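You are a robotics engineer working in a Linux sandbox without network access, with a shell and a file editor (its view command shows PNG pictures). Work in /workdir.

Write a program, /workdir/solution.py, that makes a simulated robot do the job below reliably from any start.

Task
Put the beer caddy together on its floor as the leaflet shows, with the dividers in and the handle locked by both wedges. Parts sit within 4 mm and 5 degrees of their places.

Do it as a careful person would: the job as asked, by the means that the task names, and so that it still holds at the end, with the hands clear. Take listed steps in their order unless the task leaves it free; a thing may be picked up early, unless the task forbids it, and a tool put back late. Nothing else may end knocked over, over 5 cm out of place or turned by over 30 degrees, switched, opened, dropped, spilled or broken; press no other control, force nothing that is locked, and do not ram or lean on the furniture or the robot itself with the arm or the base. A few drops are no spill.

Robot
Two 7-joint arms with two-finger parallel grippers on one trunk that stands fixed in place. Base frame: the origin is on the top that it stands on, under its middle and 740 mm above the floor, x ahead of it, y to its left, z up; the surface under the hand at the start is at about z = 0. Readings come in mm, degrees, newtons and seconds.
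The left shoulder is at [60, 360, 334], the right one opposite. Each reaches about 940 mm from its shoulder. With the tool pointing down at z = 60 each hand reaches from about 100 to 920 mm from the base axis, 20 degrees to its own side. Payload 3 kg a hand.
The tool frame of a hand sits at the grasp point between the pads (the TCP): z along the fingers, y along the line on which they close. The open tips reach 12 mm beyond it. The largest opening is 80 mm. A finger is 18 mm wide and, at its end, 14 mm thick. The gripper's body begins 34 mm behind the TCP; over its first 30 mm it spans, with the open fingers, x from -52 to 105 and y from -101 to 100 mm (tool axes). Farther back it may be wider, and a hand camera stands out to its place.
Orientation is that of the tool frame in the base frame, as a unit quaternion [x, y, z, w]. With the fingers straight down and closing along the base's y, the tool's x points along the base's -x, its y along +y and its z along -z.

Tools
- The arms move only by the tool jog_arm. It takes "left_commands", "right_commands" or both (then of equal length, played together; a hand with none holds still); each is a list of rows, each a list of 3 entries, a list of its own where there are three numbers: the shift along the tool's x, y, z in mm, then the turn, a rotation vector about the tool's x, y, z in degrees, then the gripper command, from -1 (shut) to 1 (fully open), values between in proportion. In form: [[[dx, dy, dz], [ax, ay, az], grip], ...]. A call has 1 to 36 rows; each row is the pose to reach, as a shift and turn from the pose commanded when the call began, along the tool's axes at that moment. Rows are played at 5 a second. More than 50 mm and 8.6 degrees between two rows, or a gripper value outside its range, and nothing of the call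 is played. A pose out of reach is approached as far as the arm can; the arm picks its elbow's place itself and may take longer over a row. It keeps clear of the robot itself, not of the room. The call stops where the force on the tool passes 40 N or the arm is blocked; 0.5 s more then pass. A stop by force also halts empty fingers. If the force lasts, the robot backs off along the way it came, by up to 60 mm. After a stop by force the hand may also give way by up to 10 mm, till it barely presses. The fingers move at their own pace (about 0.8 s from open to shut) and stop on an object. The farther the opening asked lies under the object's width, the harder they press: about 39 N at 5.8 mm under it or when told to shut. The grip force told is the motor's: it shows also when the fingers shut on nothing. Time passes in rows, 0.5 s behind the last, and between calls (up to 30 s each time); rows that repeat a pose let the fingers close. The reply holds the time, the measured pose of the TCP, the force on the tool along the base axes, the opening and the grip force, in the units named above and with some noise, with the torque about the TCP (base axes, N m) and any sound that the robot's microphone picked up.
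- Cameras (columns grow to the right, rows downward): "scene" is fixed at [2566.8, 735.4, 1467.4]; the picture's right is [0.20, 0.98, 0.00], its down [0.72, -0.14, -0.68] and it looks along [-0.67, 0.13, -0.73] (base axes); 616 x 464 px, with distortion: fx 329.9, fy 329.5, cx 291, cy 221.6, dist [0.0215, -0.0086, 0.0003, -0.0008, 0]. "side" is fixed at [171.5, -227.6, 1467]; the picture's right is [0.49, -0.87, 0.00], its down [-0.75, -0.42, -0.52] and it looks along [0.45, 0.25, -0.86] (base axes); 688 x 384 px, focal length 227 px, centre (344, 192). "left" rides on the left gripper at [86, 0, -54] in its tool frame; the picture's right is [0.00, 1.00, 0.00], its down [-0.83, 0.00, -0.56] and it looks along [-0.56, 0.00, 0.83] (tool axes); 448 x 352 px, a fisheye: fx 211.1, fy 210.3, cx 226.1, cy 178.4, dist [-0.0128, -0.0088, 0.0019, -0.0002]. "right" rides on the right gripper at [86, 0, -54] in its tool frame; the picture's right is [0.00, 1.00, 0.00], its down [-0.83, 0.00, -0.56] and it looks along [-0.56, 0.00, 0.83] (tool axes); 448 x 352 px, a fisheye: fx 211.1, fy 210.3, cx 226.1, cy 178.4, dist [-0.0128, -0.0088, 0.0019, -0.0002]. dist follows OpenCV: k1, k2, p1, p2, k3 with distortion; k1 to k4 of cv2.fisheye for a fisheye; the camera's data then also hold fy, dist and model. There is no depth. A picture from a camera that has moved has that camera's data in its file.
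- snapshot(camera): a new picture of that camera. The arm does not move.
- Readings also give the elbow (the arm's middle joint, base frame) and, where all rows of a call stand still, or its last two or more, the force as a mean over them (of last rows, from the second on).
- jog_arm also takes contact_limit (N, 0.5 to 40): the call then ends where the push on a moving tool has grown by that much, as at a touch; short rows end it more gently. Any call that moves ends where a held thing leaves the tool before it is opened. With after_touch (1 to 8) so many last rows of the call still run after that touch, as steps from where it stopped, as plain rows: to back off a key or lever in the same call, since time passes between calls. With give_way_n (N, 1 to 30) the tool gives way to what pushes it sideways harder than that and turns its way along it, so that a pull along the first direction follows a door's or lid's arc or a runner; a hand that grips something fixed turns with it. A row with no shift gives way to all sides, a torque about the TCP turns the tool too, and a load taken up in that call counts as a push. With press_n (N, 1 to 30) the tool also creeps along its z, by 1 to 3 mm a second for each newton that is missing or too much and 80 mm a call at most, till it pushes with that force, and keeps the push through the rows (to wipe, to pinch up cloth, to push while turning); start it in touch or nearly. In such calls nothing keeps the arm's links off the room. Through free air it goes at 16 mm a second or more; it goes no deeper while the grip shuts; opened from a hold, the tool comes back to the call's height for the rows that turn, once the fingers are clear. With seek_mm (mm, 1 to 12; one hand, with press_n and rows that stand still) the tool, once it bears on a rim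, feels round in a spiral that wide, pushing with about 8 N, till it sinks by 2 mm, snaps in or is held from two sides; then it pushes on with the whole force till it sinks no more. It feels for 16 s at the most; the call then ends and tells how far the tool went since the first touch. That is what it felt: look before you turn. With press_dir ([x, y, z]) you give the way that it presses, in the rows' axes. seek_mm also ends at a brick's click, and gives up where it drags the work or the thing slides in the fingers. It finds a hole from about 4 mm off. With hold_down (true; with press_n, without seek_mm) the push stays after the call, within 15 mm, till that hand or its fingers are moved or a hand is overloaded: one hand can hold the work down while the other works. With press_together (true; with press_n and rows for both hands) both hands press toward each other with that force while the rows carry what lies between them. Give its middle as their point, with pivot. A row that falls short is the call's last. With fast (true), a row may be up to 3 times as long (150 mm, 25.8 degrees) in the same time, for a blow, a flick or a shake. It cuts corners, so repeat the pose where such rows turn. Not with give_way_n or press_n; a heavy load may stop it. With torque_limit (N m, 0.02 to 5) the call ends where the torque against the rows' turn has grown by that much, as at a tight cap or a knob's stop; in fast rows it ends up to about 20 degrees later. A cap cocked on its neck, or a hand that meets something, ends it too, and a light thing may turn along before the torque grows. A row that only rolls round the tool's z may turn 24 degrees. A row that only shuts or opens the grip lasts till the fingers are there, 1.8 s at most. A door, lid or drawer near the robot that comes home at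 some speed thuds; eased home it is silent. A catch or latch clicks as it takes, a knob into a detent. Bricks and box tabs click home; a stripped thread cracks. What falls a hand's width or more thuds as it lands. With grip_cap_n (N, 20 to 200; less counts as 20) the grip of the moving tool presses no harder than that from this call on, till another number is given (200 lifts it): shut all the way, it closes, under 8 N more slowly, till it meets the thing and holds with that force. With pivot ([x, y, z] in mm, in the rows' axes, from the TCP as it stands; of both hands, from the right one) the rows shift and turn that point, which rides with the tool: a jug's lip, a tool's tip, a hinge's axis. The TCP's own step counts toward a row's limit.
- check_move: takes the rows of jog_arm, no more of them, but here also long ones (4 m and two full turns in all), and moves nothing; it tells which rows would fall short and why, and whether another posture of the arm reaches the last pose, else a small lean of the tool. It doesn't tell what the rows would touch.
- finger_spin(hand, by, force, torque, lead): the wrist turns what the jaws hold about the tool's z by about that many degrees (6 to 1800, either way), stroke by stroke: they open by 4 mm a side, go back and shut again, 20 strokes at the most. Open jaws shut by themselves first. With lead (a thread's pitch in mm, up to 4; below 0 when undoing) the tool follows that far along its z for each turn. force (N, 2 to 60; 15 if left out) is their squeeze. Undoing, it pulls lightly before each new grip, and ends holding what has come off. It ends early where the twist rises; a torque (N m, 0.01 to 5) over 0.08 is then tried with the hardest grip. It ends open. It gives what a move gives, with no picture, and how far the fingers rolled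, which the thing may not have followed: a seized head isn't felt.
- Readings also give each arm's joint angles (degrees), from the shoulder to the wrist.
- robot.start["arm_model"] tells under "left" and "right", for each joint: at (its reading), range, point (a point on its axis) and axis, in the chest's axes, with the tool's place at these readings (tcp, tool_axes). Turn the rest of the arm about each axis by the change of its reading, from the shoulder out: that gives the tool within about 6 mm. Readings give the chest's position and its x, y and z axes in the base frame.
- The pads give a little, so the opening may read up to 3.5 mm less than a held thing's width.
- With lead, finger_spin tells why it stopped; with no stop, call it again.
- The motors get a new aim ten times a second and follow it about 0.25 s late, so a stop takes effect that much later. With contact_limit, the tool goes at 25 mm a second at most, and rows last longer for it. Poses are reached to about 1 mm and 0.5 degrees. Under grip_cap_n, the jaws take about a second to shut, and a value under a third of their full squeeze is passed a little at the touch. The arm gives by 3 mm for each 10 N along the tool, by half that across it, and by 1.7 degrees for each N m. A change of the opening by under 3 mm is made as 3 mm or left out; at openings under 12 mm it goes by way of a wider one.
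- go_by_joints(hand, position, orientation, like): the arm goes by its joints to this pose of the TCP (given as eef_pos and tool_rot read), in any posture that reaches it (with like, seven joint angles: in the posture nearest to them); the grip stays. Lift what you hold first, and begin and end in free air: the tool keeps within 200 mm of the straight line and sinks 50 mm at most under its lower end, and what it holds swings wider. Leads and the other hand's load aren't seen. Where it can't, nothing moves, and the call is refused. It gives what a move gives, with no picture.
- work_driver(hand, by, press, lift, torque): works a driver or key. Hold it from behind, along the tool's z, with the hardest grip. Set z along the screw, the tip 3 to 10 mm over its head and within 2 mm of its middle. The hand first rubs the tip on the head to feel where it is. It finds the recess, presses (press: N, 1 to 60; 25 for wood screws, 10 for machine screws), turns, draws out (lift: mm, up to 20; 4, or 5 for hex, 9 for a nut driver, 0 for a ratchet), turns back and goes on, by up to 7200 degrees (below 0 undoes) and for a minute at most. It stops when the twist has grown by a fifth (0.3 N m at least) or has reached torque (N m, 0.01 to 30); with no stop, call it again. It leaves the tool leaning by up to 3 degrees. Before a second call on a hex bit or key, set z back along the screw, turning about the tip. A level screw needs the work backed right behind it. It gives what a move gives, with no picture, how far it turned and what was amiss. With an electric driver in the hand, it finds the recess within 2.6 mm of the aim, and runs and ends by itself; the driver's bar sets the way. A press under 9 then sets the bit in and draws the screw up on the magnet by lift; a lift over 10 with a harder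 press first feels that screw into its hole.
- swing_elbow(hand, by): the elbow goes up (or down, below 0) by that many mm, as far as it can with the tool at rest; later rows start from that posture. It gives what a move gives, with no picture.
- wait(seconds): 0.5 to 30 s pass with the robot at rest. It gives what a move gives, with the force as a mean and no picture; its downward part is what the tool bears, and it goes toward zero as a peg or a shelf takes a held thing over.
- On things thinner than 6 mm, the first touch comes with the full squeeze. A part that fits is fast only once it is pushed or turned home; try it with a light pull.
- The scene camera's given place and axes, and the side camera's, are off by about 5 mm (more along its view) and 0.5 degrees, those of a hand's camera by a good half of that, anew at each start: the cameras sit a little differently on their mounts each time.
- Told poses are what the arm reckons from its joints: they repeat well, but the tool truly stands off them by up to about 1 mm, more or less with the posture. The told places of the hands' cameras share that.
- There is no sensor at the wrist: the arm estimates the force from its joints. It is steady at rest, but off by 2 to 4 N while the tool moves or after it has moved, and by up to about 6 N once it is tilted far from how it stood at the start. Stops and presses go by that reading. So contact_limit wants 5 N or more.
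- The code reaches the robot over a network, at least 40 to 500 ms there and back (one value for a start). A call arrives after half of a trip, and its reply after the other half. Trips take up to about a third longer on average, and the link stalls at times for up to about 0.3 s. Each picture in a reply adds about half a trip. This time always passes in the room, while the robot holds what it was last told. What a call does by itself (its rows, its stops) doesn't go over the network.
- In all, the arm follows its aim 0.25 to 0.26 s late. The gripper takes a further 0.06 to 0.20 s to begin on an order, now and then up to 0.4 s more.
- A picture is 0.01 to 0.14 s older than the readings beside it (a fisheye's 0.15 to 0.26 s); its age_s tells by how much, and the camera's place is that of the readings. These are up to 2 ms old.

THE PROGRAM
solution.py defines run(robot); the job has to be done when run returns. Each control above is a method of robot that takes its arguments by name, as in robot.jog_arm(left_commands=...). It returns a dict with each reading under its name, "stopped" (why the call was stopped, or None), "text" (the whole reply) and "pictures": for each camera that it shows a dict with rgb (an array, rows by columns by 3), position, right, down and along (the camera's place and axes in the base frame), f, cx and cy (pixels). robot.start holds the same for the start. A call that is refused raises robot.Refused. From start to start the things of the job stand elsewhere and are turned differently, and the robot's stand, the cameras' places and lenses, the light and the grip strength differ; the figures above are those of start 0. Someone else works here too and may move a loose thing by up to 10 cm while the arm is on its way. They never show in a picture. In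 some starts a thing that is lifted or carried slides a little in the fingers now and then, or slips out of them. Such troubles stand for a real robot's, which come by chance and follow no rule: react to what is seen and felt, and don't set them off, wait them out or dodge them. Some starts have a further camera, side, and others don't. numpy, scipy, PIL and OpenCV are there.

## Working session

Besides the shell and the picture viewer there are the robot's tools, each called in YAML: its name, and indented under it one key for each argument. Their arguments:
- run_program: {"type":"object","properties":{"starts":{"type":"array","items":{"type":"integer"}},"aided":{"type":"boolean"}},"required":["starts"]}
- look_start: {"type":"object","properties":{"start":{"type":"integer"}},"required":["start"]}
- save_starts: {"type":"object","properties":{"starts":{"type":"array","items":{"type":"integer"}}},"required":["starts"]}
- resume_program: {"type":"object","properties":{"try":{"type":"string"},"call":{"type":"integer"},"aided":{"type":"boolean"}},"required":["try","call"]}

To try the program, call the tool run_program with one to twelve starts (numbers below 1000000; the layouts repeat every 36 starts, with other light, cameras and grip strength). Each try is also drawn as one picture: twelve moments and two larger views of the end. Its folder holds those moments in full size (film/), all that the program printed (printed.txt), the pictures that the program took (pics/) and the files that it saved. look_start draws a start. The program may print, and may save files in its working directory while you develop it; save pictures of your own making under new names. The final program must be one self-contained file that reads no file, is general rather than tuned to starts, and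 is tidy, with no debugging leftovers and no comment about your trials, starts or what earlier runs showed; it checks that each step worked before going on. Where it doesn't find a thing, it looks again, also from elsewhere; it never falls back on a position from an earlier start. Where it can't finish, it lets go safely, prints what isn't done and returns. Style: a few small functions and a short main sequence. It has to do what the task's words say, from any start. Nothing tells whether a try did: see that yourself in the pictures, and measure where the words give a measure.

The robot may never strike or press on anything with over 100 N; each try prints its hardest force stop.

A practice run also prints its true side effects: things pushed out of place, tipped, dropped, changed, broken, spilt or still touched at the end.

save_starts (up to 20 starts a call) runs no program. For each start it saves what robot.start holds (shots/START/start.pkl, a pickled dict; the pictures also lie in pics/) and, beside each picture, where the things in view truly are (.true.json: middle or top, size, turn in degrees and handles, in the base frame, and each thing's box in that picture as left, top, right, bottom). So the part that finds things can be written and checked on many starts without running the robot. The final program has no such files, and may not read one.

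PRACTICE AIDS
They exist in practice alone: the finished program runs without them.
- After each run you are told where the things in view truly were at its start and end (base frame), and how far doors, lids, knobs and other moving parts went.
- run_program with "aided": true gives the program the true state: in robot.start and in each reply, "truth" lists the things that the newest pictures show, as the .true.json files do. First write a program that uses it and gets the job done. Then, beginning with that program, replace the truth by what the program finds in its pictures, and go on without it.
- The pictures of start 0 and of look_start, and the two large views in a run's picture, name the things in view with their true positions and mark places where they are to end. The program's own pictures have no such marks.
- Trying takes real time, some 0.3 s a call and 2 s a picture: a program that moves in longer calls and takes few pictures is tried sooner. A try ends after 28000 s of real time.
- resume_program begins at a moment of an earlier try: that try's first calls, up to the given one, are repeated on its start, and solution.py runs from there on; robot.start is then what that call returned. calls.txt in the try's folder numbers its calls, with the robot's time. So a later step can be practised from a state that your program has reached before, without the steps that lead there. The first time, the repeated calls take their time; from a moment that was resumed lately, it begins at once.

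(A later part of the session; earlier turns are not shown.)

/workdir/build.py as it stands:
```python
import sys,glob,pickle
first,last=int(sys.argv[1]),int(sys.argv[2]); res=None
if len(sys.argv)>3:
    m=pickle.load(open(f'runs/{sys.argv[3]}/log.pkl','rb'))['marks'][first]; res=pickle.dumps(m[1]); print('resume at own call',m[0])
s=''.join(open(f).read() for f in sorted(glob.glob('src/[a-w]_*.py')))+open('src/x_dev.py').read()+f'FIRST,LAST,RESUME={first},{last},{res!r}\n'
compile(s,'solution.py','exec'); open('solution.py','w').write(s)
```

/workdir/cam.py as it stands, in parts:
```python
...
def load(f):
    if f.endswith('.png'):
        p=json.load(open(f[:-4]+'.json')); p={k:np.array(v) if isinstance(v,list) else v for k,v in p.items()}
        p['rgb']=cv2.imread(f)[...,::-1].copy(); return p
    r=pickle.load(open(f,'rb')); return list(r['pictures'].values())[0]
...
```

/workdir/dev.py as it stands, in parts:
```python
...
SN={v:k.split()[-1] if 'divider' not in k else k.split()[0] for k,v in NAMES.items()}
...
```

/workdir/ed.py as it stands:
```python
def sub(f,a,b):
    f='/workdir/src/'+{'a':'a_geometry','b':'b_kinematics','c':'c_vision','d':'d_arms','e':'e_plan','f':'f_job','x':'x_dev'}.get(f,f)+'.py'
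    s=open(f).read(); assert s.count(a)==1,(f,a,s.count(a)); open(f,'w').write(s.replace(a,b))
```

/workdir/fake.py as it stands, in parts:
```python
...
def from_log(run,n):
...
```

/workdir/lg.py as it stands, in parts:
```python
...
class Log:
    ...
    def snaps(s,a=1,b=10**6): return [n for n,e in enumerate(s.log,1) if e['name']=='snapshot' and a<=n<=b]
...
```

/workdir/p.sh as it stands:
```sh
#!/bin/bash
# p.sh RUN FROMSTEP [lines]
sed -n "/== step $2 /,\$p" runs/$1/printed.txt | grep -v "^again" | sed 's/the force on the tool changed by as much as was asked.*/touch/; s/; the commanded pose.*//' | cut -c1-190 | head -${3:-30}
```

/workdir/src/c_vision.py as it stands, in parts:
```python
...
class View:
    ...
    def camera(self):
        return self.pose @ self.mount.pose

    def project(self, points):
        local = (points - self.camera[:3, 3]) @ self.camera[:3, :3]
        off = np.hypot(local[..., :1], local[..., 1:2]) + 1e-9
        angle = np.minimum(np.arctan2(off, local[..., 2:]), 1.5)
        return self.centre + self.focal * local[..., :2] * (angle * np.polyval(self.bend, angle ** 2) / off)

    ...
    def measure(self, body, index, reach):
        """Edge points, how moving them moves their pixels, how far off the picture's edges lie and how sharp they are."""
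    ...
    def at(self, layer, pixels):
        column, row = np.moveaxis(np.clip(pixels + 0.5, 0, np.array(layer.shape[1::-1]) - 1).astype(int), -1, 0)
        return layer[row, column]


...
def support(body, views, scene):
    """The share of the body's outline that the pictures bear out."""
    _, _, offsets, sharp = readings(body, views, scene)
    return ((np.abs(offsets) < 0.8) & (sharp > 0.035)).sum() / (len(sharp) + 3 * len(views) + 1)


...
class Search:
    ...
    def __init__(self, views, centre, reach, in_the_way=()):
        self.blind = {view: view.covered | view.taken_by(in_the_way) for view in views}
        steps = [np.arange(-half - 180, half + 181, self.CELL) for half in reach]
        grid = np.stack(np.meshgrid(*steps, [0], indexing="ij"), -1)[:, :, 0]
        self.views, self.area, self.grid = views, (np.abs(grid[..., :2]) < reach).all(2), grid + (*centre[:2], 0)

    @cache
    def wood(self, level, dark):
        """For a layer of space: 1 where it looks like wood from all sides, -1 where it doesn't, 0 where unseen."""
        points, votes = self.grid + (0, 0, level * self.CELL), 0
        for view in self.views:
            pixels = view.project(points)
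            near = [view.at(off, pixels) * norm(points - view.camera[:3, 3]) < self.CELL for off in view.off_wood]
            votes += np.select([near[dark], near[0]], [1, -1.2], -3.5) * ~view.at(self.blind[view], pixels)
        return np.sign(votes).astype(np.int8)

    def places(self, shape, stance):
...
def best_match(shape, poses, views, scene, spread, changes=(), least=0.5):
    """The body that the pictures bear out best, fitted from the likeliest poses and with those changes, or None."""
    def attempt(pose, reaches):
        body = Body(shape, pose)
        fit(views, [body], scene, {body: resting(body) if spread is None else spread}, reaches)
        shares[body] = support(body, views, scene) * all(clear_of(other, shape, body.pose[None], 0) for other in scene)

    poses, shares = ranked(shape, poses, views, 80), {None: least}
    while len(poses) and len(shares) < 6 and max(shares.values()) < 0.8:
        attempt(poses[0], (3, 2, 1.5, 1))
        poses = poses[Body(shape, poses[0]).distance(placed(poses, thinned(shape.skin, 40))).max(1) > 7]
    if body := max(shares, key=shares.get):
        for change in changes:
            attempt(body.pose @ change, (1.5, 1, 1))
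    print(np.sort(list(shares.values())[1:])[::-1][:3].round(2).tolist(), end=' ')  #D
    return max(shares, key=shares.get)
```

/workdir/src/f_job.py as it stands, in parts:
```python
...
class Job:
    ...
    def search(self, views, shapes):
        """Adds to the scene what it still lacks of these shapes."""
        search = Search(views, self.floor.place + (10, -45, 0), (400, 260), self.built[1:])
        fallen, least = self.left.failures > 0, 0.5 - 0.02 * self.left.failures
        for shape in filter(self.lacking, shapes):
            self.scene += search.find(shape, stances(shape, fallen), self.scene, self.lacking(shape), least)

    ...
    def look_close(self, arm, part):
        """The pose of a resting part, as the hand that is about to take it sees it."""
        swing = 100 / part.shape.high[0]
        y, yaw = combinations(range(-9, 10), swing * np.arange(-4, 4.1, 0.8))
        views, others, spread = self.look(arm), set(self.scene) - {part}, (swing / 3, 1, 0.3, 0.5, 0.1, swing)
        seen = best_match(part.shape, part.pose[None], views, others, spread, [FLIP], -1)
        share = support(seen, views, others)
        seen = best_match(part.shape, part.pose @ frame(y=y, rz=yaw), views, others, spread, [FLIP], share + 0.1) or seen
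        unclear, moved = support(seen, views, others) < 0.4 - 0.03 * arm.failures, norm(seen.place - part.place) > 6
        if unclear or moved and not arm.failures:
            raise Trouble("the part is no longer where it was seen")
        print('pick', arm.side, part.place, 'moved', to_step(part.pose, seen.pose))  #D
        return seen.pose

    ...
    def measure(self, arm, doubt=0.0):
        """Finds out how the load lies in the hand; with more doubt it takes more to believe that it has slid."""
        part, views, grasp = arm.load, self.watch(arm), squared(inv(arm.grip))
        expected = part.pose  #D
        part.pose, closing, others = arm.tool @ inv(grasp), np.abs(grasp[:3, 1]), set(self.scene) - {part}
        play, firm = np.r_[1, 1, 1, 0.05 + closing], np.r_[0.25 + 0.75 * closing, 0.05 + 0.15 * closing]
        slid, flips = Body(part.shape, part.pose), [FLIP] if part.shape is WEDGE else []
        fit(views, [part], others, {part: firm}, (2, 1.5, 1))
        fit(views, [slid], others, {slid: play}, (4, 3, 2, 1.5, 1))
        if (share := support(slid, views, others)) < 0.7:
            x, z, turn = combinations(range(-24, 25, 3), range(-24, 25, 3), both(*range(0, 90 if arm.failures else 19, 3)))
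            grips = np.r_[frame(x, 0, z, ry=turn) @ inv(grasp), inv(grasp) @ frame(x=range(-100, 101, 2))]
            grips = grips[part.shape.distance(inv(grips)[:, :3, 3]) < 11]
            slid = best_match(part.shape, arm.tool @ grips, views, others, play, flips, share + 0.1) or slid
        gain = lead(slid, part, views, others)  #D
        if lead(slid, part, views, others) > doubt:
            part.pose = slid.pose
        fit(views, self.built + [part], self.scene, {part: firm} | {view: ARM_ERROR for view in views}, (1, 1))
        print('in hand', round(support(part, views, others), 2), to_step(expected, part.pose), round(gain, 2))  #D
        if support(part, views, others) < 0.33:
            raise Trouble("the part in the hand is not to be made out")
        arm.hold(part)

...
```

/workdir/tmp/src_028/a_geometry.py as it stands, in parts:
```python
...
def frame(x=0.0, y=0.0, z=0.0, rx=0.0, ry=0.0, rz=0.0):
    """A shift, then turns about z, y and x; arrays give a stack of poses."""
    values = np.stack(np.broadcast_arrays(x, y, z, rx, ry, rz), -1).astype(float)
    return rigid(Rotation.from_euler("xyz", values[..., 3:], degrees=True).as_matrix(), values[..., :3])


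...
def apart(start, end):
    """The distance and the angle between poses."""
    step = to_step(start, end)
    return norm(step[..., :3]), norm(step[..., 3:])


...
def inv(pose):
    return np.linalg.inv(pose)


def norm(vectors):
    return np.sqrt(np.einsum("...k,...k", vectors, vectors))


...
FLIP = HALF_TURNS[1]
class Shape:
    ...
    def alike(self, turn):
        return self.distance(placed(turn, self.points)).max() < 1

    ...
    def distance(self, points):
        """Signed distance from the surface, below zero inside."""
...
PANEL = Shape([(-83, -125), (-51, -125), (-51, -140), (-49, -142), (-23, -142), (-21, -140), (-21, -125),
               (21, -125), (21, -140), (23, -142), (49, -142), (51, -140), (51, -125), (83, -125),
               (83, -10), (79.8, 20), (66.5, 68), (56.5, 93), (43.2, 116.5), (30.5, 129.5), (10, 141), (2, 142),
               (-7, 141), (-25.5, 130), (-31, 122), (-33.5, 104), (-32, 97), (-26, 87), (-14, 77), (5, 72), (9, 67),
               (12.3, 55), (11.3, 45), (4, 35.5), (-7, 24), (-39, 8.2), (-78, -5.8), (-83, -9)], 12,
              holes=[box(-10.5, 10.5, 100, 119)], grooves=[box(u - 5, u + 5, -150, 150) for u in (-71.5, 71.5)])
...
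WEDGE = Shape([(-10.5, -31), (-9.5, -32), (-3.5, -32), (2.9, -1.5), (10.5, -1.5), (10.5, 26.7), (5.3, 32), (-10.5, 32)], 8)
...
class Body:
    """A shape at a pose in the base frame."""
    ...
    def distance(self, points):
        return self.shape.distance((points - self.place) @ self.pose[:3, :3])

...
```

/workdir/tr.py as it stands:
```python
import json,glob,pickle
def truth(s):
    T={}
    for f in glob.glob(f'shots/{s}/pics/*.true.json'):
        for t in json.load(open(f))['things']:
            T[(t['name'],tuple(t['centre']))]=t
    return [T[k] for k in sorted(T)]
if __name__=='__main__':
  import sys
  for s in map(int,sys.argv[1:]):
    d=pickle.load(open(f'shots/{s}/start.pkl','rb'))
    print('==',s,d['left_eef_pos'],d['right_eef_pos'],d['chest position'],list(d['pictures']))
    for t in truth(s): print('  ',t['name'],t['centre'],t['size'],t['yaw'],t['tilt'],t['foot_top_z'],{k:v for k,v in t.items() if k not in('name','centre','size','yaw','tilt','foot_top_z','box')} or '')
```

```bash
cd /workdir && cat > t_fp.py <<'E'
import re,glob
for f in sorted(glob.glob('runs/02[2-9]*/printed.txt')):
    for l in open(f):
        m=re.search(r'\[([\d., ]+)\] (\[[\d., ]*\]) pick (\w+) \[([^\]]+)\] moved \[([^\]]+)\]',l)
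        if m:
            p=list(map(float,m[4].split()))
            if 30<p[2]<40: print(f.split('/')[1],m[1],m[2],m[3][0],[round(v) for v in p],round(float(m[5].split()[5])),end=' | ')
    print()
E
python t_fp.py | grep .
```

```text
022_start35 0.74, 0.53 [] l [390, -285, 36] -1 | 022_start35 0.72, 0.47 [] r [730, -285, 36] 2 | 
022_start36 0.56, 0.49 [0.6, 0.32, 0.32] l [388, -285, 36] -2 | 022_start36 0.67, 0.56 [0.72, 0.6, 0.36] r [729, -286, 36] 2 | 
022_start37 0.74, 0.56 [] l [389, -284, 36] -1 | 022_start37 0.77, 0.58 [] r [730, -285, 36] 2 | 
022_start38 0.56, 0.47 [0.57, 0.51, 0.49] l [390, -284, 36] -4 | 022_start38 0.79, 0.51 [] r [731, -285, 36] 3 | 
022_start39 0.67, 0.42 [0.7, 0.38, 0.35] l [389, -285, 36] -4 | 022_start39 0.65, 0.49 [0.65, 0.38, 0.33] r [731, -286, 36] 2 | 
022_start40 0.74, 0.51 [] l [389, -284, 36] -1 | 022_start40 0.7, 0.47 [0.37, 0.34, 0.32] r [730, -284, 36] 1 | 
023_start41 0.65, 0.53 [0.65, 0.36, 0.35] l [389, -285, 36] -6 | 023_start41 0.7, 0.51 [0.7, 0.45, 0.32] r [730, -284, 36] 1 | 
023_start42 0.56, 0.44 [0.56, 0.28, 0.24] l [390, -285, 36] 1 | 023_start42 0.7, 0.4 [0.67, 0.49, 0.36] r [730, -285, 36] -1 | 
023_start43 0.65, 0.49 [0.65, 0.26, 0.25] l [389, -285, 36] -2 | 023_start43 0.7, 0.6 [0.72, 0.37, 0.3] r [730, -285, 36] 3 | 
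023_start44 0.58, 0.47 [0.65, 0.35, 0.24] l [389, -285, 36] -4 | 023_start44 0.77, 0.6 [] r [731, -285, 36] 3 | 
023_start45 0.77, 0.44 [] l [389, -284, 36] -2 | 023_start45 0.53, 0.42 [0.58, 0.3, 0.26] r [729, -285, 36] 4 | 
024_start46 0.65, 0.51 [0.65, 0.47, 0.35] l [389, -285, 36] -2 | 024_start46 0.67, 0.51 [0.4, 0.26, 0.25] r [730, -286, 36] 1 | 
024_start47 0.72, 0.56 [] l [390, -284, 36] 0 | 024_start47 0.77, 0.49 [] r [730, -285, 36] -3 | 
024_start48 0.74, 0.44 [] l [389, -284, 36] 0 | 024_start48 0.65, 0.37 [0.63, 0.56, 0.25] r [730, -285, 36] 4 | 
024_start49 0.79, 0.47 [] l [390, -284, 36] -1 | 024_start49 0.63, 0.38 [0.6, 0.4, 0.36] r [730, -284, 36] 2 | 
025_start46 0.63, 0.35 [0.63, 0.55, 0.49] l [390, -284, 36] -1 | 
025_start50 0.72, 0.49 [] l [389, -284, 36] -1 | 025_start50 0.7, 0.58 [0.7, 0.34, 0.3] r [730, -285, 36] 0 | 
026_start46 0.7, 0.51 [0.72, 0.56, 0.33] l [389, -284, 36] -2 | 026_start46 0.67, 0.51 [0.49, 0.36, 0.3] r [730, -285, 36] 1 | 
026_start51 0.67, 0.47 [0.67, 0.4, 0.37] l [389, -285, 36] -1 | 026_start51 0.79, 0.51 [] r [730, -285, 36] 1 | 
027_start52 0.63, 0.4 [0.63, 0.3, 0.28] l [389, -285, 36] -1 | 027_start52 0.72, 0.65 [] r [729, -285, 36] 0 | 
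027_start57 0.44, 0.44 [0.43, 0.42, 0.32] l [389, -284, 36] -5 | 027_start57 0.77, 0.6 [] r [729, -285, 36] 1 | 
027_start58 0.6, 0.49 [0.65, 0.28, 0.22] l [389, -285, 36] -1 | 027_start58 0.79, 0.49 [] r [730, -285, 36] 3 | 
027_start59 0.72, 0.44 [] l [390, -284, 36] -2 | 027_start59 0.81, 0.55 [] r [730, -285, 36] -2 | 
027_start61 0.49, 0.42 [0.49, 0.28, 0.26] l [390, -285, 36] -1 | 027_start61 0.77, 0.56 [] r [730, -285, 36] -3 | 
027_start63 0.51, 0.49 [0.63, 0.44, 0.38] l [390, -284, 36] -3 | 027_start63 0.74, 0.58 [] r [731, -284, 36] 3 | 
027_start64 0.6, 0.35 [0.6, 0.37, 0.36] l [390, -335, 36] 0 | 027_start64 0.58, 0.56 [0.58, 0.35, 0.34] r [731, -334, 36] 1 | 
027_start65 0.58, 0.47 [0.58, 0.4, 0.37] l [390, -285, 36] 0 | 027_start65 0.77, 0.4 [] r [731, -285, 36] 1 | 
028_start66 0.56, 0.53 [0.63, 0.37, 0.34] l [390, -284, 36] 0 | 028_start66 0.74, 0.49 [] r [731, -284, 36] 0 | 
028_start67 0.63, 0.47 [0.63, 0.38, 0.26] l [390, -284, 36] -2 | 028_start67 0.65, 0.51 [0.65, 0.42, 0.36] r [731, -284, 36] -3 | 
028_start68 0.7, 0.53 [0.36, 0.36, 0.3] l [390, -284, 36] -2 | 028_start68 0.72, 0.51 [] r [730, -284, 36] -2 | 
028_start69 0.67, 0.44 [0.63, 0.34, 0.26] l [389, -285, 36] -3 | 028_start69 0.81, 0.58 [] r [729, -285, 36] -2 | 
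028_start70 0.6, 0.42 [0.63, 0.35, 0.26] l [388, -284, 36] -4 | 028_start70 0.77, 0.42 [] r [730, -285, 36] 1 | 
028_start71 0.86, 0.4 [] l [389, -285, 36] -1 | 028_start71 0.72, 0.53 [] r [730, -285, 36] 1 | 
028_start72 0.53, 0.47 [0.58, 0.33, 0.3] l [388, -285, 36] -3 | 028_start72 0.7, 0.47 [0.72, 0.3, 0.28] r [730, -285, 36] 1 | 
028_start73 0.7, 0.42 [0.7, 0.3, 0.3] l [390, -285, 36] -1 | 028_start73 0.77, 0.53 [] r [730, -284, 36] 1 | 
028_start74 0.6, 0.47 [0.6, 0.35, 0.34] l [389, -284, 36] 0 | 028_start74 0.63, 0.44 [0.6, 0.44, 0.26] r [730, -285, 36] 4 | 
028_start75 0.7, 0.47 [0.63, 0.32, 0.26] l [389, -284, 36] -1 | 028_start75 0.72, 0.53 [] r [730, -285, 36] 2 | 
028_start76 0.77, 0.58 [] l [390, -284, 36] -2 | 028_start76 0.72, 0.47 [] r [731, -284, 36] 0 | 
028_start77 0.6, 0.47 [0.6, 0.35, 0.3] l [389, -285, 36] -7 | 028_start77 0.79, 0.47 [] r [730, -285, 36] 1 | 
029_start13 0.73, 0.73 [] l [763, -105, 35] 0 | 
029_start26 0.82, 0.82 [] l [740, -151, 34] 0 | 
```

```bash
cd /workdir && cat ed.py && cp -r src tmp/src_029 && python - <<'E'
from ed import sub
sub('c','''        self.views, self.area, self.grid = views, (np.abs(grid[..., :2]) < reach).all(2), grid + (*centre[:2], 0)

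    @cache
    def wood(self, level, dark):
        """For a layer of space: 1 where it looks like wood from all sides, -1 where it doesn't, 0 where unseen."""
        points, votes = self.grid + (0, 0, level * self.CELL), 0
        for view in self.views:
            pixels = view.project(points)
            near = [view.at(off, pixels) * norm(points - view.camera[:3, 3]) < self.CELL for off in view.off_wood]
            votes += np.select([near[dark], near[0]], [1, -1.2], -3.5) * ~view.at(self.blind[view], pixels)
        return np.sign(votes).astype(np.int8)
''','''        self.area, self.grid = (np.abs(grid[..., :2]) < reach).all(2), grid + (*centre[:2], 0)
        self.views, self.layers = views, {}

    def wood(self, level, dark):
        """For a layer of space: 1 where it looks like wood from all sides, -1 where it doesn't, 0 where unseen."""
        if (level, dark) not in self.layers:
            points, votes = self.grid + (0, 0, level * self.CELL), 0
            for view in self.views:
                pixels = view.project(points)
                near = [view.at(off, pixels) * norm(points - view.camera[:3, 3]) < self.CELL for off in view.off_wood]
                votes += np.select([near[dark], near[0]], [1, -1.2], -3.5) * ~view.at(self.blind[view], pixels)
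            self.layers[level, dark] = np.sign(votes).astype(np.int8)
        return self.layers[level, dark]
''')
sub('c','''    return max(shares, key=shares.get)
''','''    return max(shares, key=shares.get)


def bettered(body, poses, views, scene, spread):
    """The body, or one fitted from those poses that the pictures bear out clearly better."""
    return best_match(body.shape, poses, views, scene, spread, least=support(body, views, scene) + 0.1) or body


def right_way_round(body, views, scene, spread):
    return body if body.shape.alike(FLIP) else bettered(body, body.pose @ FLIP[None], views, scene, spread)
''')
sub('f','''        seen = best_match(part.shape, part.pose[None], views, others, spread, [FLIP], -1)
        share = support(seen, views, others)
        seen = best_match(part.shape, part.pose @ frame(y=y, rz=yaw), views, others, spread, [FLIP], share + 0.1) or seen
''','''        seen = best_match(part.shape, part.pose[None], views, others, spread, least=-1)
        seen = bettered(seen, part.pose @ frame(y=y, rz=yaw), views, others, spread)
        seen = right_way_round(seen, views, others, spread)
''')
sub('f','''        slid, flips = Body(part.shape, part.pose), [FLIP] if part.shape is WEDGE else []
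''','''        slid = Body(part.shape, part.pose)
''')
sub('f','''        if (share := support(slid, views, others)) < 0.7:''','''        if support(slid, views, others) < 0.7:''')
sub('f','''            slid = best_match(part.shape, arm.tool @ grips, views, others, play, flips, share + 0.1) or slid
''','''            slid = bettered(slid, arm.tool @ grips, views, others, play)
            slid = slid if doubt else right_way_round(slid, views, others, play)
''')
E
cat dev.py; cat > t_flip.py <<'E'
from fake import *
from lg import Log
import io, contextlib
def feed(J,L,ns):
    it=iter(ns); J.look=lambda *arms:[L.view(next(it)) for a in arms]
def quick(L,run,n):
    import lg
    old=lg.Log; lg.Log=lambda r:L
    try: return from_log(run,n)[0]
    finally: lg.Log=old
for d in sorted(glob.glob('runs/'+sys.argv[1])):
    run=d.split('/')[1]
    try: L=Log(run)
    except Exception as e: continue
    for n in L.snaps():
        e=L.log[n-1]; w=e['where']
        if 'look_close' in w:
            J=quick(L,run,n); arm=getattr(J,e['kw']['camera'])
            part=min((b for b in J.scene if b not in J.built),key=lambda b:b.distance((arm.tool@frame(z=60))[:3,3]))
            if part.shape in (PANEL,WEDGE):
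                for flip in (0,1):
                    feed(J,L,[n]); p=part.pose
                    if flip: part.pose=p@FLIP
                    with contextlib.redirect_stdout(io.StringIO()):
                        try: r=round(apart(p,J.look_close(arm,part))[1]/180)
                        except Trouble: r='T'
                    part.pose=p; print('' if flip else f'{SN[part.shape][0]}c',r,end=' ')
        elif 'measure' in w and ('carry' in w or 'hand_over' in w) and 'advance' not in w and L.log[n-2]['name']!='snapshot':
            J=quick(L,run,n); arm=next(a for a in J.arms if a.load)
            if arm.load.shape in (PANEL,WEDGE):
                g=arm.grip
                for flip in (0,1):
                    feed(J,L,[n,n+1]); arm.grip=g@FLIP if flip else g
                    with contextlib.redirect_stdout(io.StringIO()):
                        try: J.measure(arm); r=round(apart(g,arm.grip)[1]/180)
                        except Trouble: r='T'
                    print('' if flip else f'{SN[arm.load.shape][0]}h',r,end=' ')
    print(run,flush=True)
E
python build.py 0 14 >/dev/null; (timeout 570 python t_flip.py '027*' > tmp/fa.txt 2>&1 & timeout 570 python t_flip.py '029_start5' > tmp/fb.txt 2>&1;  timeout 500 python t_flip.py '028*' >> tmp/fb.txt 2>&1; wait); cat tmp/fa.txt tmp/fb.txt
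```

```text
def sub(f,a,b):
    f='/workdir/src/'+{'a':'a_geometry','b':'b_kinematics','c':'c_vision','d':'d_arms','e':'e_plan','f':'f_job','x':'x_dev'}.get(f,f)+'.py'
    s=open(f).read(); assert s.count(a)==1,(f,a,s.count(a)); open(f,'w').write(s.replace(a,b))
import glob,pickle,time,sys
for f in sorted(glob.glob('/workdir/src/[a-w]_*.py')): exec(compile(open(f).read(),f,'exec'))
from mont import mont
np.set_printoptions(suppress=True,precision=2,linewidth=190)
NAMES={'end panel':PANEL,'side slat':SLAT,'short divider':SHORT,'walnut wedge':WEDGE,'long divider':LONG,'handle bar':HANDLE,'caddy floor':FLOOR,'caddy leaflet':LEAFLET}
SN={v:k.split()[-1] if 'divider' not in k else k.split()[0] for k,v in NAMES.items()}
def true_bodies(truth):
    out=[]
    for t in truth:
        sh=NAMES[t['name']]; yaw=t['yaw']
        if sh is PANEL: yaw-=90
        if sh in(FLOOR,LEAFLET): yaw-=180
        out.append(Body(sh,frame(*t['centre'],rz=yaw)@(frame(y=24,z=4,rx=30.4) if sh is LEAFLET else np.eye(4))))
    return out
def survey(s):
    d=pickle.load(open(f'/workdir/runs/008_start{s}/survey.pkl','rb'))
    M={'left':Mount(),'right':Mount()}
    V=[View(v['pic'],M[v['side']],hand_bodies(v['tool'],80)) for v in d['views']]
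    for v,w in zip(V,d['views']): v.side=w['side']; v.tool=w['tool']
    return V,M,true_bodies(d['truth'])
def overlay(view,bodies,scene,k=3,crop=None,meas=True,gain=1):
    im=cv2.resize((np.sqrt(view.image[...,::-1])*255*gain).clip(0,255).astype(np.uint8),None,fx=k,fy=k,interpolation=cv2.INTER_CUBIC)
    P=lambda p:tuple(np.round(((p+.5)*k-.5)*16).astype(int))
    for b in bodies:
        i=view.edges(b,scene)
        if not len(i): continue
        pts,_,off,sh=view.measure(b,i,1)
        px,ac=view.crossings(pts,turned(b.pose,b.shape.along[i]))
        for p,a,o,s in zip(px,ac,off,sh):
            t=a[::-1]*(1,-1)*1.3
            cv2.line(im,P(p-t),P(p+t),(0,255,0) if abs(o)<.5 and s>.03 else (255,128,0) if s<=.03 else (0,0,255),1,cv2.LINE_AA,4)
    if crop: im=im[crop[1]*k:crop[3]*k,crop[0]*k:crop[2]*k]
    return im
pc 0  1 ph 0  0 pc 0  0 ph 0  0 wc 0  0 wh 0  0 wc 0  1 wh 0  0 027_start52
pc 0  0 ph 0  0 pc 0  0 ph 0  0 wc 0  1 wh 0  T wc 0  0 wh 0  0 027_start57
pc 0  0 ph 0  0 pc 0  0 ph 0  0 wc 0  1 wh 0  1 wc 0  0 wh 0  0 027_start58
pc 0  T ph 0  0 pc 0  0 ph 0  0 wc 0  0 wh 0  1 wc 0  0 wh 0  0 027_start59
pc 0  0 ph 0  0 pc 0  0 ph 0  0 027_start60
pc 0  0 ph 0  0 pc 0  0 ph 0  0 wc 0  1 wh 0  0 wc 0  0 wh 0  T 027_start61
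pc 0  0 ph 0  0 ph 0  0 pc 0  1 ph 0  0 wc 0  1 wh 0  0 wc 0  0 wh 0  0 027_start63
pc 0  0 ph 0  0 pc 0  0 ph 0  0 wc 0  0 wc 0  1 wh 0  1 027_start64
pc 0  0 ph 0  0 pc 0  1 ph 0  0 wc 0  0 wh 0  0 wc 0  0 wh 0  0 027_start65
pc 0  0 ph 0  0 pc 0  1 ph 1  1 029_start5
pc 0  0 ph 0  0 pc 0  0 ph 0  0 wc 0  1 wh 0  0 wh 0  0 wc 0  0 wh 0  0 028_start66
pc 0  1 ph 0  0 pc 0  1 ph 0  0 wc 0  0 wh 0  0 wc 0  1 wh 0  0 028_start67
pc 0  0 ph 0  0 pc 0  1 ph 0  0 wc 0  0 wh 0  1 wc 0  1 wh 0  T 028_start68
pc 0  0 ph 0  0 pc 0  0 ph 0  0 wc 0  0 wh 0  0 wc 0  0 wh 0  0 028_start69
pc 0  0 ph 0  0 pc 0  0 ph 0  0 wc 0  0 wh 0  0 wc 0  0 wh 0  T 028_start70
pc 0  0 ph 0  0 pc 0  0 ph 0  0 wc 0  0 wh 0  T wc 0  0 wh 0  0 028_start71
pc 0  0 ph 0  0 pc 0  1 ph 0  0 wc 0  1 wh 0  0 wc 0  0 wh 0  0 028_start72
pc 0  1 ph 0  0 pc 0  1 ph 0  0 wc 0  0 wh 0  0 wc 0  0 wh 0  0 028_start73
pc 0  0 ph 0  0 pc 0  1 ph 0  0 wc 0  0 wh 0  1 wc 0  1 wh 0  1 028_start74
pc 0  0 ph 0  0 pc 0  0 ph 0  0 wc 0  0 wh 0  1 wc 0  0 wh 0  0 028_start75
pc 0  0 ph 0  0 pc 0  1 ph 0  0 wc 0  0 wh 0  1 wc 0  0 wh 0  0 028_start76
pc 0  1 ph 0  0 pc 0  0 ph 0  0 wc 0  0 wh 0  0 wc 0  0 wh 0  0 028_start77
```

```bash
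cd /workdir && for d in runs/02[0-8]*; do s=$(awk '/== step/{st=$3" "$4} /Setback|Stopped because/{printf "[%s] %s ", st, substr($0,index($0,"S"),70)}' $d/printed.txt | sed 's/Setback: the //g' | cut -c1-330); [ -n "$s" ] && echo "${d#runs/}: $s"; done; ls -d runs/02[0-8]* | wc -l
```

```text
020_start23: [12 wedge] Stopped because the part does not go in. Not done: wedge, wedge. 
021_start23: [10 short] Stopped because no short divider is in sight. Not done: short divider, 
021_start35: [5 slat] Stopped because the fingers missed the part. Not done: slat, slat, sla 
023_start46: [12 wedge] Stopped because the handle does not stay in the middle. Not done: wedg 
025_start46: [13 wedge] Stopped because no wedge is in sight. Not done: wedge. 
027_start57: [-1 handle] part slipped out of the fingers. 
027_start58: [13 wedge] Setback: a wedge does not stand straight. [13 wedge] Setback: a wedge does not stand straight. [13 wedge] Setback: a wedge does not stand straight. 
027_start59: [13 wedge] Setback: a wedge does not stand straight. 
027_start60: [7 slat] part slipped out of the fingers. [10 short] part slipped out of the fingers. [10 short] Setback: no short divider is in sight. [10 short] Setback: no short divider is in sight. [10 short] Setback: no short divider is in sight. [10 short] Setback: no short divider is in sight. [10 short] Stopped because no short divider 
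027_start61: [2 slat] part does not go in. 
027_start63: [8 long] part is no longer where it was seen. 
027_start64: [12 wedge] part slipped out of the fingers. [13 wedge] Setback: no wedge is in sight. [13 wedge] Setback: no wedge is in sight. [13 wedge] Setback: no wedge is in sight. [13 wedge] Setback: no wedge is in sight. [13 wedge] Setback: no wedge is in sight. [13 wedge] Stopped because no wedge is in sight. Not done: wedge, setting th
027_start65: [7 slat] left arm took another posture. 
028_start66: [10 short] part is no longer where it was seen. [12 wedge] part does not go in. 
028_start67: [11 handle] part is no longer where it was seen. [11 handle] fingers missed the part. [11 handle] fingers missed the part. [11 handle] fingers missed the part. 
028_start68: [-1 handle] part is no longer where it was seen. 
028_start69: [13 wedge] Setback: a wedge does not stand straight. [13 wedge] Setback: a wedge does not stand straight. [13 wedge] Setback: a wedge does not stand straight. 
028_start73: [-1 handle] part slipped out of the fingers. [-1 handle] part slipped out of the fingers. 
028_start76: [10 short] part is no longer where it was seen. 
56
```

```bash
cd /workdir && for s in 1 9 20 11; do echo "--- $s"; grep -nE "== step|Setback|Stopped|pick" runs/029_start$s/printed.txt | sed 's/\[[0-9., ]*\] //g' | cut -c1-130 | tail -16; done
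```

```text
--- 1
101:Setback: the part slipped out of the fingers.
107:pick right [ 381.2 -126.9    9.4] moved [ 0.0  0.8 -0.7 -0.1 -0.0  0.9]
114:Setback: the fingers missed the part.
115:Setback: the part slipped out of the fingers.
122:pick left [ 781.2 -109.6   23.6] moved [ 0.0 -0.1  0.0 -0.1  0.0  0.1]
137:== step 6 slat call 543 clock 929.2 cpu 180
138:pick right [ 818.9 -109.5   23.9] moved [-0.1 -1.3 -0.0  0.1 -0.0  0.2]
154:== step 7 slat call 602 clock 1057.5 cpu 197
155:Setback: no slat can be gripped.
162:Setback: no slat can be gripped.
167:Setback: no slat can be gripped.
172:Setback: no slat can be gripped.
177:Setback: no slat can be gripped.
182:Setback: no slat can be gripped.
188:Setback: no slat can be gripped.
189:Stopped because no slat can be gripped. Not done: slat, long divider, short divider, short divider, handle, wedge, wedge, sett
--- 9
76:pick left [ 744.0 -110.2   22.5] moved [ -0.0  -0.1   0.3   0.0   0.3 179.9]
93:== step 5 slat call 354 clock 622.1 cpu 120
94:pick right [ 819.1 -110.3   23.8] moved [ 0.0 -1.7  0.0  0.0 -0.0  0.2]
96:Setback: HARNESS DROP.
104:pick left [ 781.7 -109.6   23.1] moved [ 0.1  1.2  0.0 -0.1  0.0 -0.1]
120:== step 6 slat call 451 clock 802.0 cpu 157
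121:pick right [ 300.3 -110.4   23.2] moved [-0.2  1.2  0.0 -0.1 -0.0  0.0]
135:== step 7 slat call 506 clock 906.4 cpu 168
136:Setback: no slat can be gripped.
143:Setback: no slat can be gripped.
150:Setback: no slat can be gripped.
155:Setback: no slat can be gripped.
161:Setback: no slat can be gripped.
166:Setback: no slat can be gripped.
172:Setback: no slat can be gripped.
173:Stopped because no slat can be gripped. Not done: slat, long divider, short divider, short divider, handle, wedge, wedge, sett
--- 20
176:Setback: the part is no longer where it was seen.
182:pick left [ 751.1 -115.7   23.9] moved [  0.6  -3.6   1.5  -0.3  -0.3 178.8]
184:Setback: the fingers missed the part.
190:Setback: no slat can be gripped.
195:Setback: no slat can be gripped.
200:Setback: no slat can be gripped.
206:pick left [ 751.3 -114.6   21.5] moved [   0.0   -0.6    1.5    0.2   -0.8 -179.8]
220:== step 7 slat call 939 clock 1743.0 cpu 246
221:Setback: no slat can be gripped.
227:Setback: no slat can be gripped.
232:Setback: no slat can be gripped.
237:Setback: no slat can be gripped.
242:Setback: no slat can be gripped.
247:Setback: no slat can be gripped.
252:Setback: no slat can be gripped.
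253:Stopped because no slat can be gripped. Not done: slat, long divider, short divider, short divider, handle, wedge, wedge, sett
--- 11
55:pick left [ 744.2 -109.7   23.0] moved [-0.0 -0.8  0.2  0.0  0.0 -0.1]
71:== step 3 slat call 303 clock 621.1 cpu 188
72:pick right [ 820.0 -110.5   24.1] moved [-0.2 -1.3  0.0  0.1 -0.0  0.2]
86:== step 4 slat call 358 clock 723.1 cpu 203
87:pick left [ 782.0 -110.6   24.1] moved [ 0.0  0.6 -0.1 -0.0  0.0  0.2]
102:== step 5 slat call 414 clock 827.8 cpu 223
103:pick right [ 301.4 -111.1   23.0] moved [ 0.0  0.9  0.0 -0.0 -0.0  0.0]
106:Setback: HARNESS DROP.
113:Setback: no slat can be gripped.
120:Setback: no slat can be gripped.
125:Setback: no slat can be gripped.
131:Setback: no slat can be gripped.
136:Setback: no slat can be gripped.
142:pick right [ 377.1 -110.7   22.9] moved [ 0.0  1.3  0.1 -0.2 -0.0  0.1]
144:Setback: the fingers missed the part.
145:Stopped because the fingers missed the part. Not done: slat, slat, slat, long divider, short divider, short divider, handle, w
```

```bash
cd /workdir && ./p.sh 027_start60 10 14; python - <<'E'
from lg import *
for run in ('027_start60','027_start64','027_start57','028_start73','025_start46','021_start23'):
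    try: L=Log(run)
    except Exception as e: print(run,e); continue
    for n,e in enumerate(L.log,1):
        r=e.get('reply')
        if not r or e['name']=='snapshot': continue
        for k,a in e['state']['arms'].items():
            if a['load'] is not None and r[k+'_grip_width']<1:
                print(run,n,e['state']['scene'][a['load']][0],'/'.join(e['where']),np.round(a['tool'][:3,3]),'->',np.round(r[k+'_eef_pos']),r['clock'])
E
```

```text
== step 10 short divider call 613 clock 1001.0 cpu 163
[0.85, 0.85] [] pick right [ 920.3 -129.8   48.8] moved [ 0.0 -0.0  0.1 -0.1  0.0 -0.2]
width 16.4 force [-11.5  -2.5   4.2]
  #623 stopped (right hand): the held thing left the tool
Setback: the part slipped out of the fingers.
[0.14, 0.14, 0.12] [0.1, 0.08, 0.08] Setback: no short divider is in sight.
[0.1, 0.09, 0.08] [0.12, 0.09, 0.07] Setback: no short divider is in sight.
[0.18, 0.17, 0.16] [0.1, 0.09, 0.09] Setback: no short divider is in sight.
[0.1, 0.1, 0.09] [0.08, 0.08, 0.07] Setback: no short divider is in sight.
Stopped because no short divider is in sight. Not done: short divider, handle, wedge, wedge, setting the wedges straight.
cpu 185 
----------------------------------------------------------------------------------------------------------------------------------------------------------------------------------------------
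027_start60 435 SLAT hand_over/travel/go/swing/go_by_joints [ 254. -239.   81.] -> [ 321. -279.  192.] 706.1
027_start60 623 SHORT hand_over/travel/go/swing/go_by_joints [ 920. -184.  131.] -> [ 906. -152.  199.] 1024.3
027_start64 712 WEDGE carry/travel/go/swing/go_by_joints [ 293. -308.  419.] -> [ 425. -221.  357.] 1227.3
027_start57 60 HANDLE retry/place/pick/move/jog [525. -15.  15.] -> [526. -15.  49.] 133.5
028_start73 60 HANDLE retry/place/pick/move/jog [535. -17.  15.] -> [534. -17.  50.] 127.0
028_start73 96 HANDLE retry/place/pick/move/jog [574. -19.  14.] -> [573. -20.  64.] 188.2
025_start46 526 LONG retry/place/pick/move/jog [ 226. -120.   94.] -> [ 226. -121.  142.] 898.3
021_start23 620 SHORT retry/place/pick/move/jog [ 921. -185.   86.] -> [ 923. -186.  135.] 1397.4
```

View /workdir/runs/027_start60/film.png

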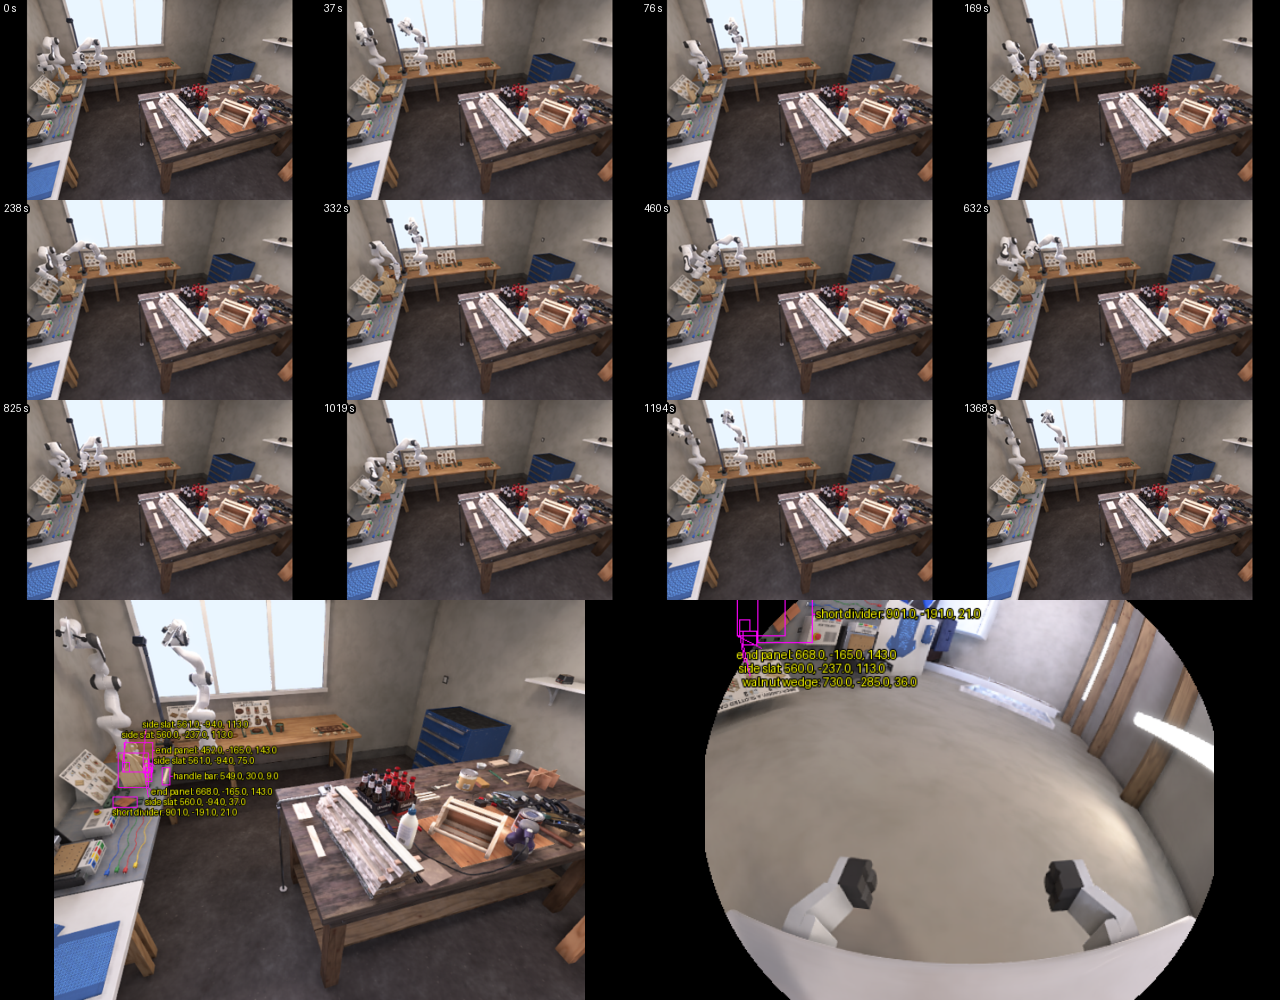

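```bash
cd /workdir && cat > t_sp.py <<'E'
from lg import *
for d in sorted(glob.glob('runs/02[1-8]*')):
    run=d.split('/')[1]
    try: L=Log(run)
    except Exception as e: continue
    for n,e in enumerate(L.log,1):
        r=e.get('reply')
        if not r or e['name']!='jog_arm' or e['where'][-3]!='pick': continue
        for k,a in e['state']['arms'].items():
            if a['load'] is not None and e['state']['scene'][a['load']][0]=='SHORT' and a['tool'][0,3]>895:
                T=a['tool']; nx=[x for x in L.log[n:n+4] if x.get('reply') and x['name']!='snapshot']
                m=next((i for i in range(n,len(L.log)) if 'measure' in L.log[i]['where'] and 'measure' not in L.log[i+1]['where']),None)
                g=L.log[m+1]['state']['arms'][k]['grip'] if m else a['grip']
                print(run,n,np.round(T[:3,3]),'z',T[:3,2].round(2),'w',a['width'],'->',r[k+'_grip_width'],[x['reply'][k+'_grip_width'] for x in nx][:2],'grasp',inv(a['grip'])[:3,3].round(0),'->',inv(g)[:3,3].round(0),apart(g,a['grip'])[1].round(0))
E
python t_sp.py
```

```text
021_start23 620 [ 921. -185.   86.] z [ 0.43  0.56 -0.71] w 16.8 -> 0.0 [0.0, 0.0] grasp [55. -2. 37.] -> [55. -2. 37.] 0.0
021_start31 575 [ 917. -185.   86.] z [ 0.4   0.64 -0.65] w 14.3 -> 4.6 [4.6, 4.6] grasp [55. -3. 37.] -> [55. -0. 42.] 32.0
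021_start32 579 [ 918. -185.   86.] z [ 0.44  0.56 -0.7 ] w 15.7 -> 4.8 [4.8, 4.8] grasp [-55.   2.  37.] -> [-56.   1.  40.] 32.0
021_start33 590 [ 918. -186.   85.] z [ 0.44  0.56 -0.7 ] w 16.4 -> 4.7 [4.7, 4.7] grasp [-55.   2.  37.] -> [-56.   0.  41.] 32.0
021_start34 607 [ 917. -187.   86.] z [ 0.44  0.56 -0.71] w 15.1 -> 4.6 [4.6, 4.6] grasp [-56.   2.  37.] -> [-58.  -2.  40.] 32.0
022_start35 570 [ 920. -184.   85.] z [ 0.37  0.56 -0.74] w 14.6 -> 4.7 [4.7, 4.7] grasp [-55.  -0.  36.] -> [-54.   1.  39.] 2.0
022_start36 587 [ 916. -186.   86.] z [ 0.37  0.56 -0.74] w 13.0 -> 4.8 [4.8, 4.8] grasp [-55.   0.  36.] -> [-56.  -2.  38.] 1.0
022_start37 578 [ 918. -185.   86.] z [ 0.44  0.56 -0.7 ] w 15.4 -> 4.8 [4.8, 4.8] grasp [-55.   0.  36.] -> [-56.  -1.  40.] 1.0
022_start38 575 [ 918. -184.   86.] z [ 0.4   0.64 -0.65] w 15.1 -> 4.6 [4.6, 4.6] grasp [55. -0. 36.] -> [55. -1. 42.] 2.0
022_start39 616 [ 919. -186.   85.] z [ 0.4   0.65 -0.65] w 16.5 -> 5.0 [5.0, 5.0] grasp [55. -0. 36.] -> [56.  0. 41.] 0.0
022_start40 577 [ 916. -186.   86.] z [ 0.43  0.56 -0.71] w 14.0 -> 0.0 [0.0, 0.0] grasp [55. -0. 36.] -> [56.  0. 41.] 3.0
022_start40 613 [ 923. -193.   85.] z [ 0.42  0.56 -0.71] w 16.7 -> 4.6 [4.6, 4.6] grasp [55. -0. 36.] -> [56.  0. 41.] 3.0
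023_start41 576 [ 919. -184.   79.] z [ 0.37  0.56 -0.74] w 14.8 -> 4.6 [4.6, 4.6] grasp [54.  0. 32.] -> [-53.   1.  33.] 180.0
023_start42 575 [ 918. -184.   82.] z [ 0.4   0.65 -0.65] w 16.3 -> 4.8 [4.8, 4.8] grasp [54. -0. 32.] -> [53.  0. 38.] 3.0
023_start43 615 [ 917. -185.   83.] z [ 0.39  0.65 -0.65] w 16.2 -> 4.8 [4.8, 4.8] grasp [54.  0. 32.] -> [55.  1. 37.] 3.0
023_start44 573 [ 918. -183.   82.] z [ 0.4   0.65 -0.65] w 17.4 -> 4.7 [4.7, 4.7] grasp [54. -0. 32.] -> [54.  1. 37.] 1.0
023_start45 603 [ 918. -183.   82.] z [ 0.4   0.64 -0.65] w 16.7 -> 4.7 [4.7, 4.7] grasp [-54.   0.  32.] -> [-54.   1.  37.] 2.0
023_start46 583 [ 920. -185.   82.] z [ 0.38  0.66 -0.65] w 17.7 -> 4.7 [4.7, 4.7] grasp [-54.  -0.  32.] -> [-53.  -1.  39.] 1.0
024_start46 610 [ 916. -185.   82.] z [ 0.4   0.64 -0.65] w 16.4 -> 4.7 [4.7, 4.7] grasp [-54.  -0.  32.] -> [-55.  -1.  36.] 1.0
024_start47 569 [ 919. -185.   82.] z [ 0.4   0.64 -0.65] w 16.9 -> 4.7 [4.7, 4.7] grasp [-54.   0.  32.] -> [-54.   0.  37.] 2.0
024_start48 569 [ 918. -184.   80.] z [ 0.38  0.56 -0.74] w 14.6 -> 4.8 [4.8, 4.8] grasp [-54.   0.  32.] -> [-55.  -1.  33.] 3.0
024_start49 578 [ 916. -184.   83.] z [ 0.4   0.65 -0.65] w 15.6 -> 4.8 [4.8, 4.8] grasp [54. -0. 32.] -> [56.  1. 37.] 5.0
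025_start46 716 [ 916. -185.   80.] z [ 0.4   0.64 -0.65] w 16.9 -> 4.7 [4.7, 4.7] grasp [54. -0. 32.] -> [54.  2. 33.] 2.0
025_start50 568 [ 919. -185.   82.] z [ 0.4   0.64 -0.65] w 17.7 -> 4.8 [4.8, 4.8] grasp [-54.  -0.  32.] -> [-54.  -0.  36.] 1.0
026_start46 575 [ 920. -185.   82.] z [ 0.38  0.66 -0.65] w 17.4 -> 4.7 [4.7, 4.7] grasp [-54.  -0.  32.] -> [-54.  -1.  37.] 0.0
026_start51 579 [ 918. -185.   82.] z [ 0.4   0.65 -0.65] w 17.8 -> 4.9 [4.9, 4.9] grasp [-54.   0.  32.] -> [-56.  -0.  37.] 1.0
027_start52 574 [ 919. -185.   82.] z [ 0.4   0.64 -0.65] w 17.0 -> 4.8 [4.8, 4.8] grasp [-54.   0.  32.] -> [-55.  -0.  37.] 3.0
027_start57 618 [ 918. -185.   82.] z [ 0.4   0.64 -0.65] w 16.9 -> 4.9 [4.9, 4.9] grasp [-54.   0.  32.] -> [-55.   0.  37.] 2.0
027_start58 573 [ 918. -184.   82.] z [ 0.41  0.65 -0.65] w 17.7 -> 4.8 [4.8, 4.8] grasp [-54.  -0.  32.] -> [-55.   0.  36.] 1.0
027_start59 577 [ 919. -184.   82.] z [ 0.4   0.64 -0.65] w 17.2 -> 4.8 [4.8, 4.8] grasp [-54.   0.  32.] -> [-55.   0.  37.] 1.0
027_start60 621 [ 917. -183.   82.] z [ 0.4   0.64 -0.65] w 16.4 -> 4.8 [4.8, 0.0] grasp [-54.   0.  32.] -> [-54.   0.  32.] 0.0
027_start61 628 [ 918. -184.   82.] z [ 0.4   0.65 -0.65] w 17.2 -> 4.8 [4.8, 4.8] grasp [-54.   0.  32.] -> [-54.  -1.  37.] 2.0
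027_start63 619 [ 917. -183.   82.] z [ 0.39  0.65 -0.65] w 16.0 -> 4.8 [4.8, 4.8] grasp [-54.   0.  32.] -> [-54.   0.  36.] 2.0
027_start64 582 [ 918. -234.   81.] z [ 0.37  0.56 -0.74] w 13.9 -> 4.6 [4.6, 4.6] grasp [-54.  -0.  32.] -> [-54.  -0.  33.] 4.0
027_start65 601 [ 919. -184.   83.] z [ 0.4   0.64 -0.65] w 17.3 -> 4.8 [4.8, 4.8] grasp [-54.   0.  32.] -> [-55.   1.  40.] 1.0
028_start66 619 [ 921. -184.   82.] z [ 0.42  0.57 -0.71] w 18.0 -> 4.8 [4.8, 4.8] grasp [54. -0. 32.] -> [54.  0. 36.] 4.0
028_start67 569 [ 918. -184.   82.] z [ 0.4   0.64 -0.65] w 16.2 -> 4.7 [4.7, 4.7] grasp [54.  0. 32.] -> [54. -1. 37.] 2.0
028_start68 608 [ 918. -184.   83.] z [ 0.39  0.65 -0.65] w 16.4 -> 4.7 [4.7, 4.7] grasp [-54.  -0.  32.] -> [-54.   0.  39.] 1.0
028_start69 595 [ 917. -184.   81.] z [ 0.36  0.56 -0.74] w 13.2 -> 4.5 [4.5, 4.5] grasp [-54.  -0.  32.] -> [-55.   0.  35.] 3.0
028_start70 570 [ 918. -184.   81.] z [ 0.4   0.64 -0.65] w 17.6 -> 4.8 [4.8, 4.8] grasp [54.  0. 32.] -> [55.  1. 35.] 2.0
028_start71 582 [ 918. -185.   83.] z [ 0.39  0.64 -0.66] w 16.1 -> 4.8 [4.8, 4.6] grasp [54.  0. 32.] -> [56. -1. 37.] 2.0
028_start72 572 [ 918. -184.   82.] z [ 0.39  0.64 -0.66] w 16.3 -> 4.8 [4.8, 4.8] grasp [54.  0. 32.] -> [55.  1. 35.] 1.0
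028_start73 648 [ 918. -184.   82.] z [ 0.4   0.64 -0.65] w 17.7 -> 4.7 [4.7, 4.7] grasp [54.  0. 32.] -> [53.  0. 39.] 2.0
028_start74 569 [ 916. -185.   82.] z [ 0.39  0.64 -0.66] w 15.3 -> 4.8 [4.8, 4.8] grasp [54. -0. 32.] -> [57.  0. 36.] 5.0
028_start75 574 [ 917. -185.   83.] z [ 0.41  0.64 -0.65] w 16.9 -> 4.8 [4.8, 4.8] grasp [54. -0. 32.] -> [55.  2. 36.] 1.0
028_start76 610 [ 920. -182.   82.] z [ 0.42  0.63 -0.65] w 18.2 -> 4.9 [4.9, 4.9] grasp [-54.  -0.  32.] -> [-53.   0.  38.] 3.0
028_start77 580 [ 918. -184.   82.] z [ 0.4   0.64 -0.65] w 16.3 -> 4.6 [4.6, 4.6] grasp [-54.  -0.  32.] -> [-54.   0.  38.] 2.0
```

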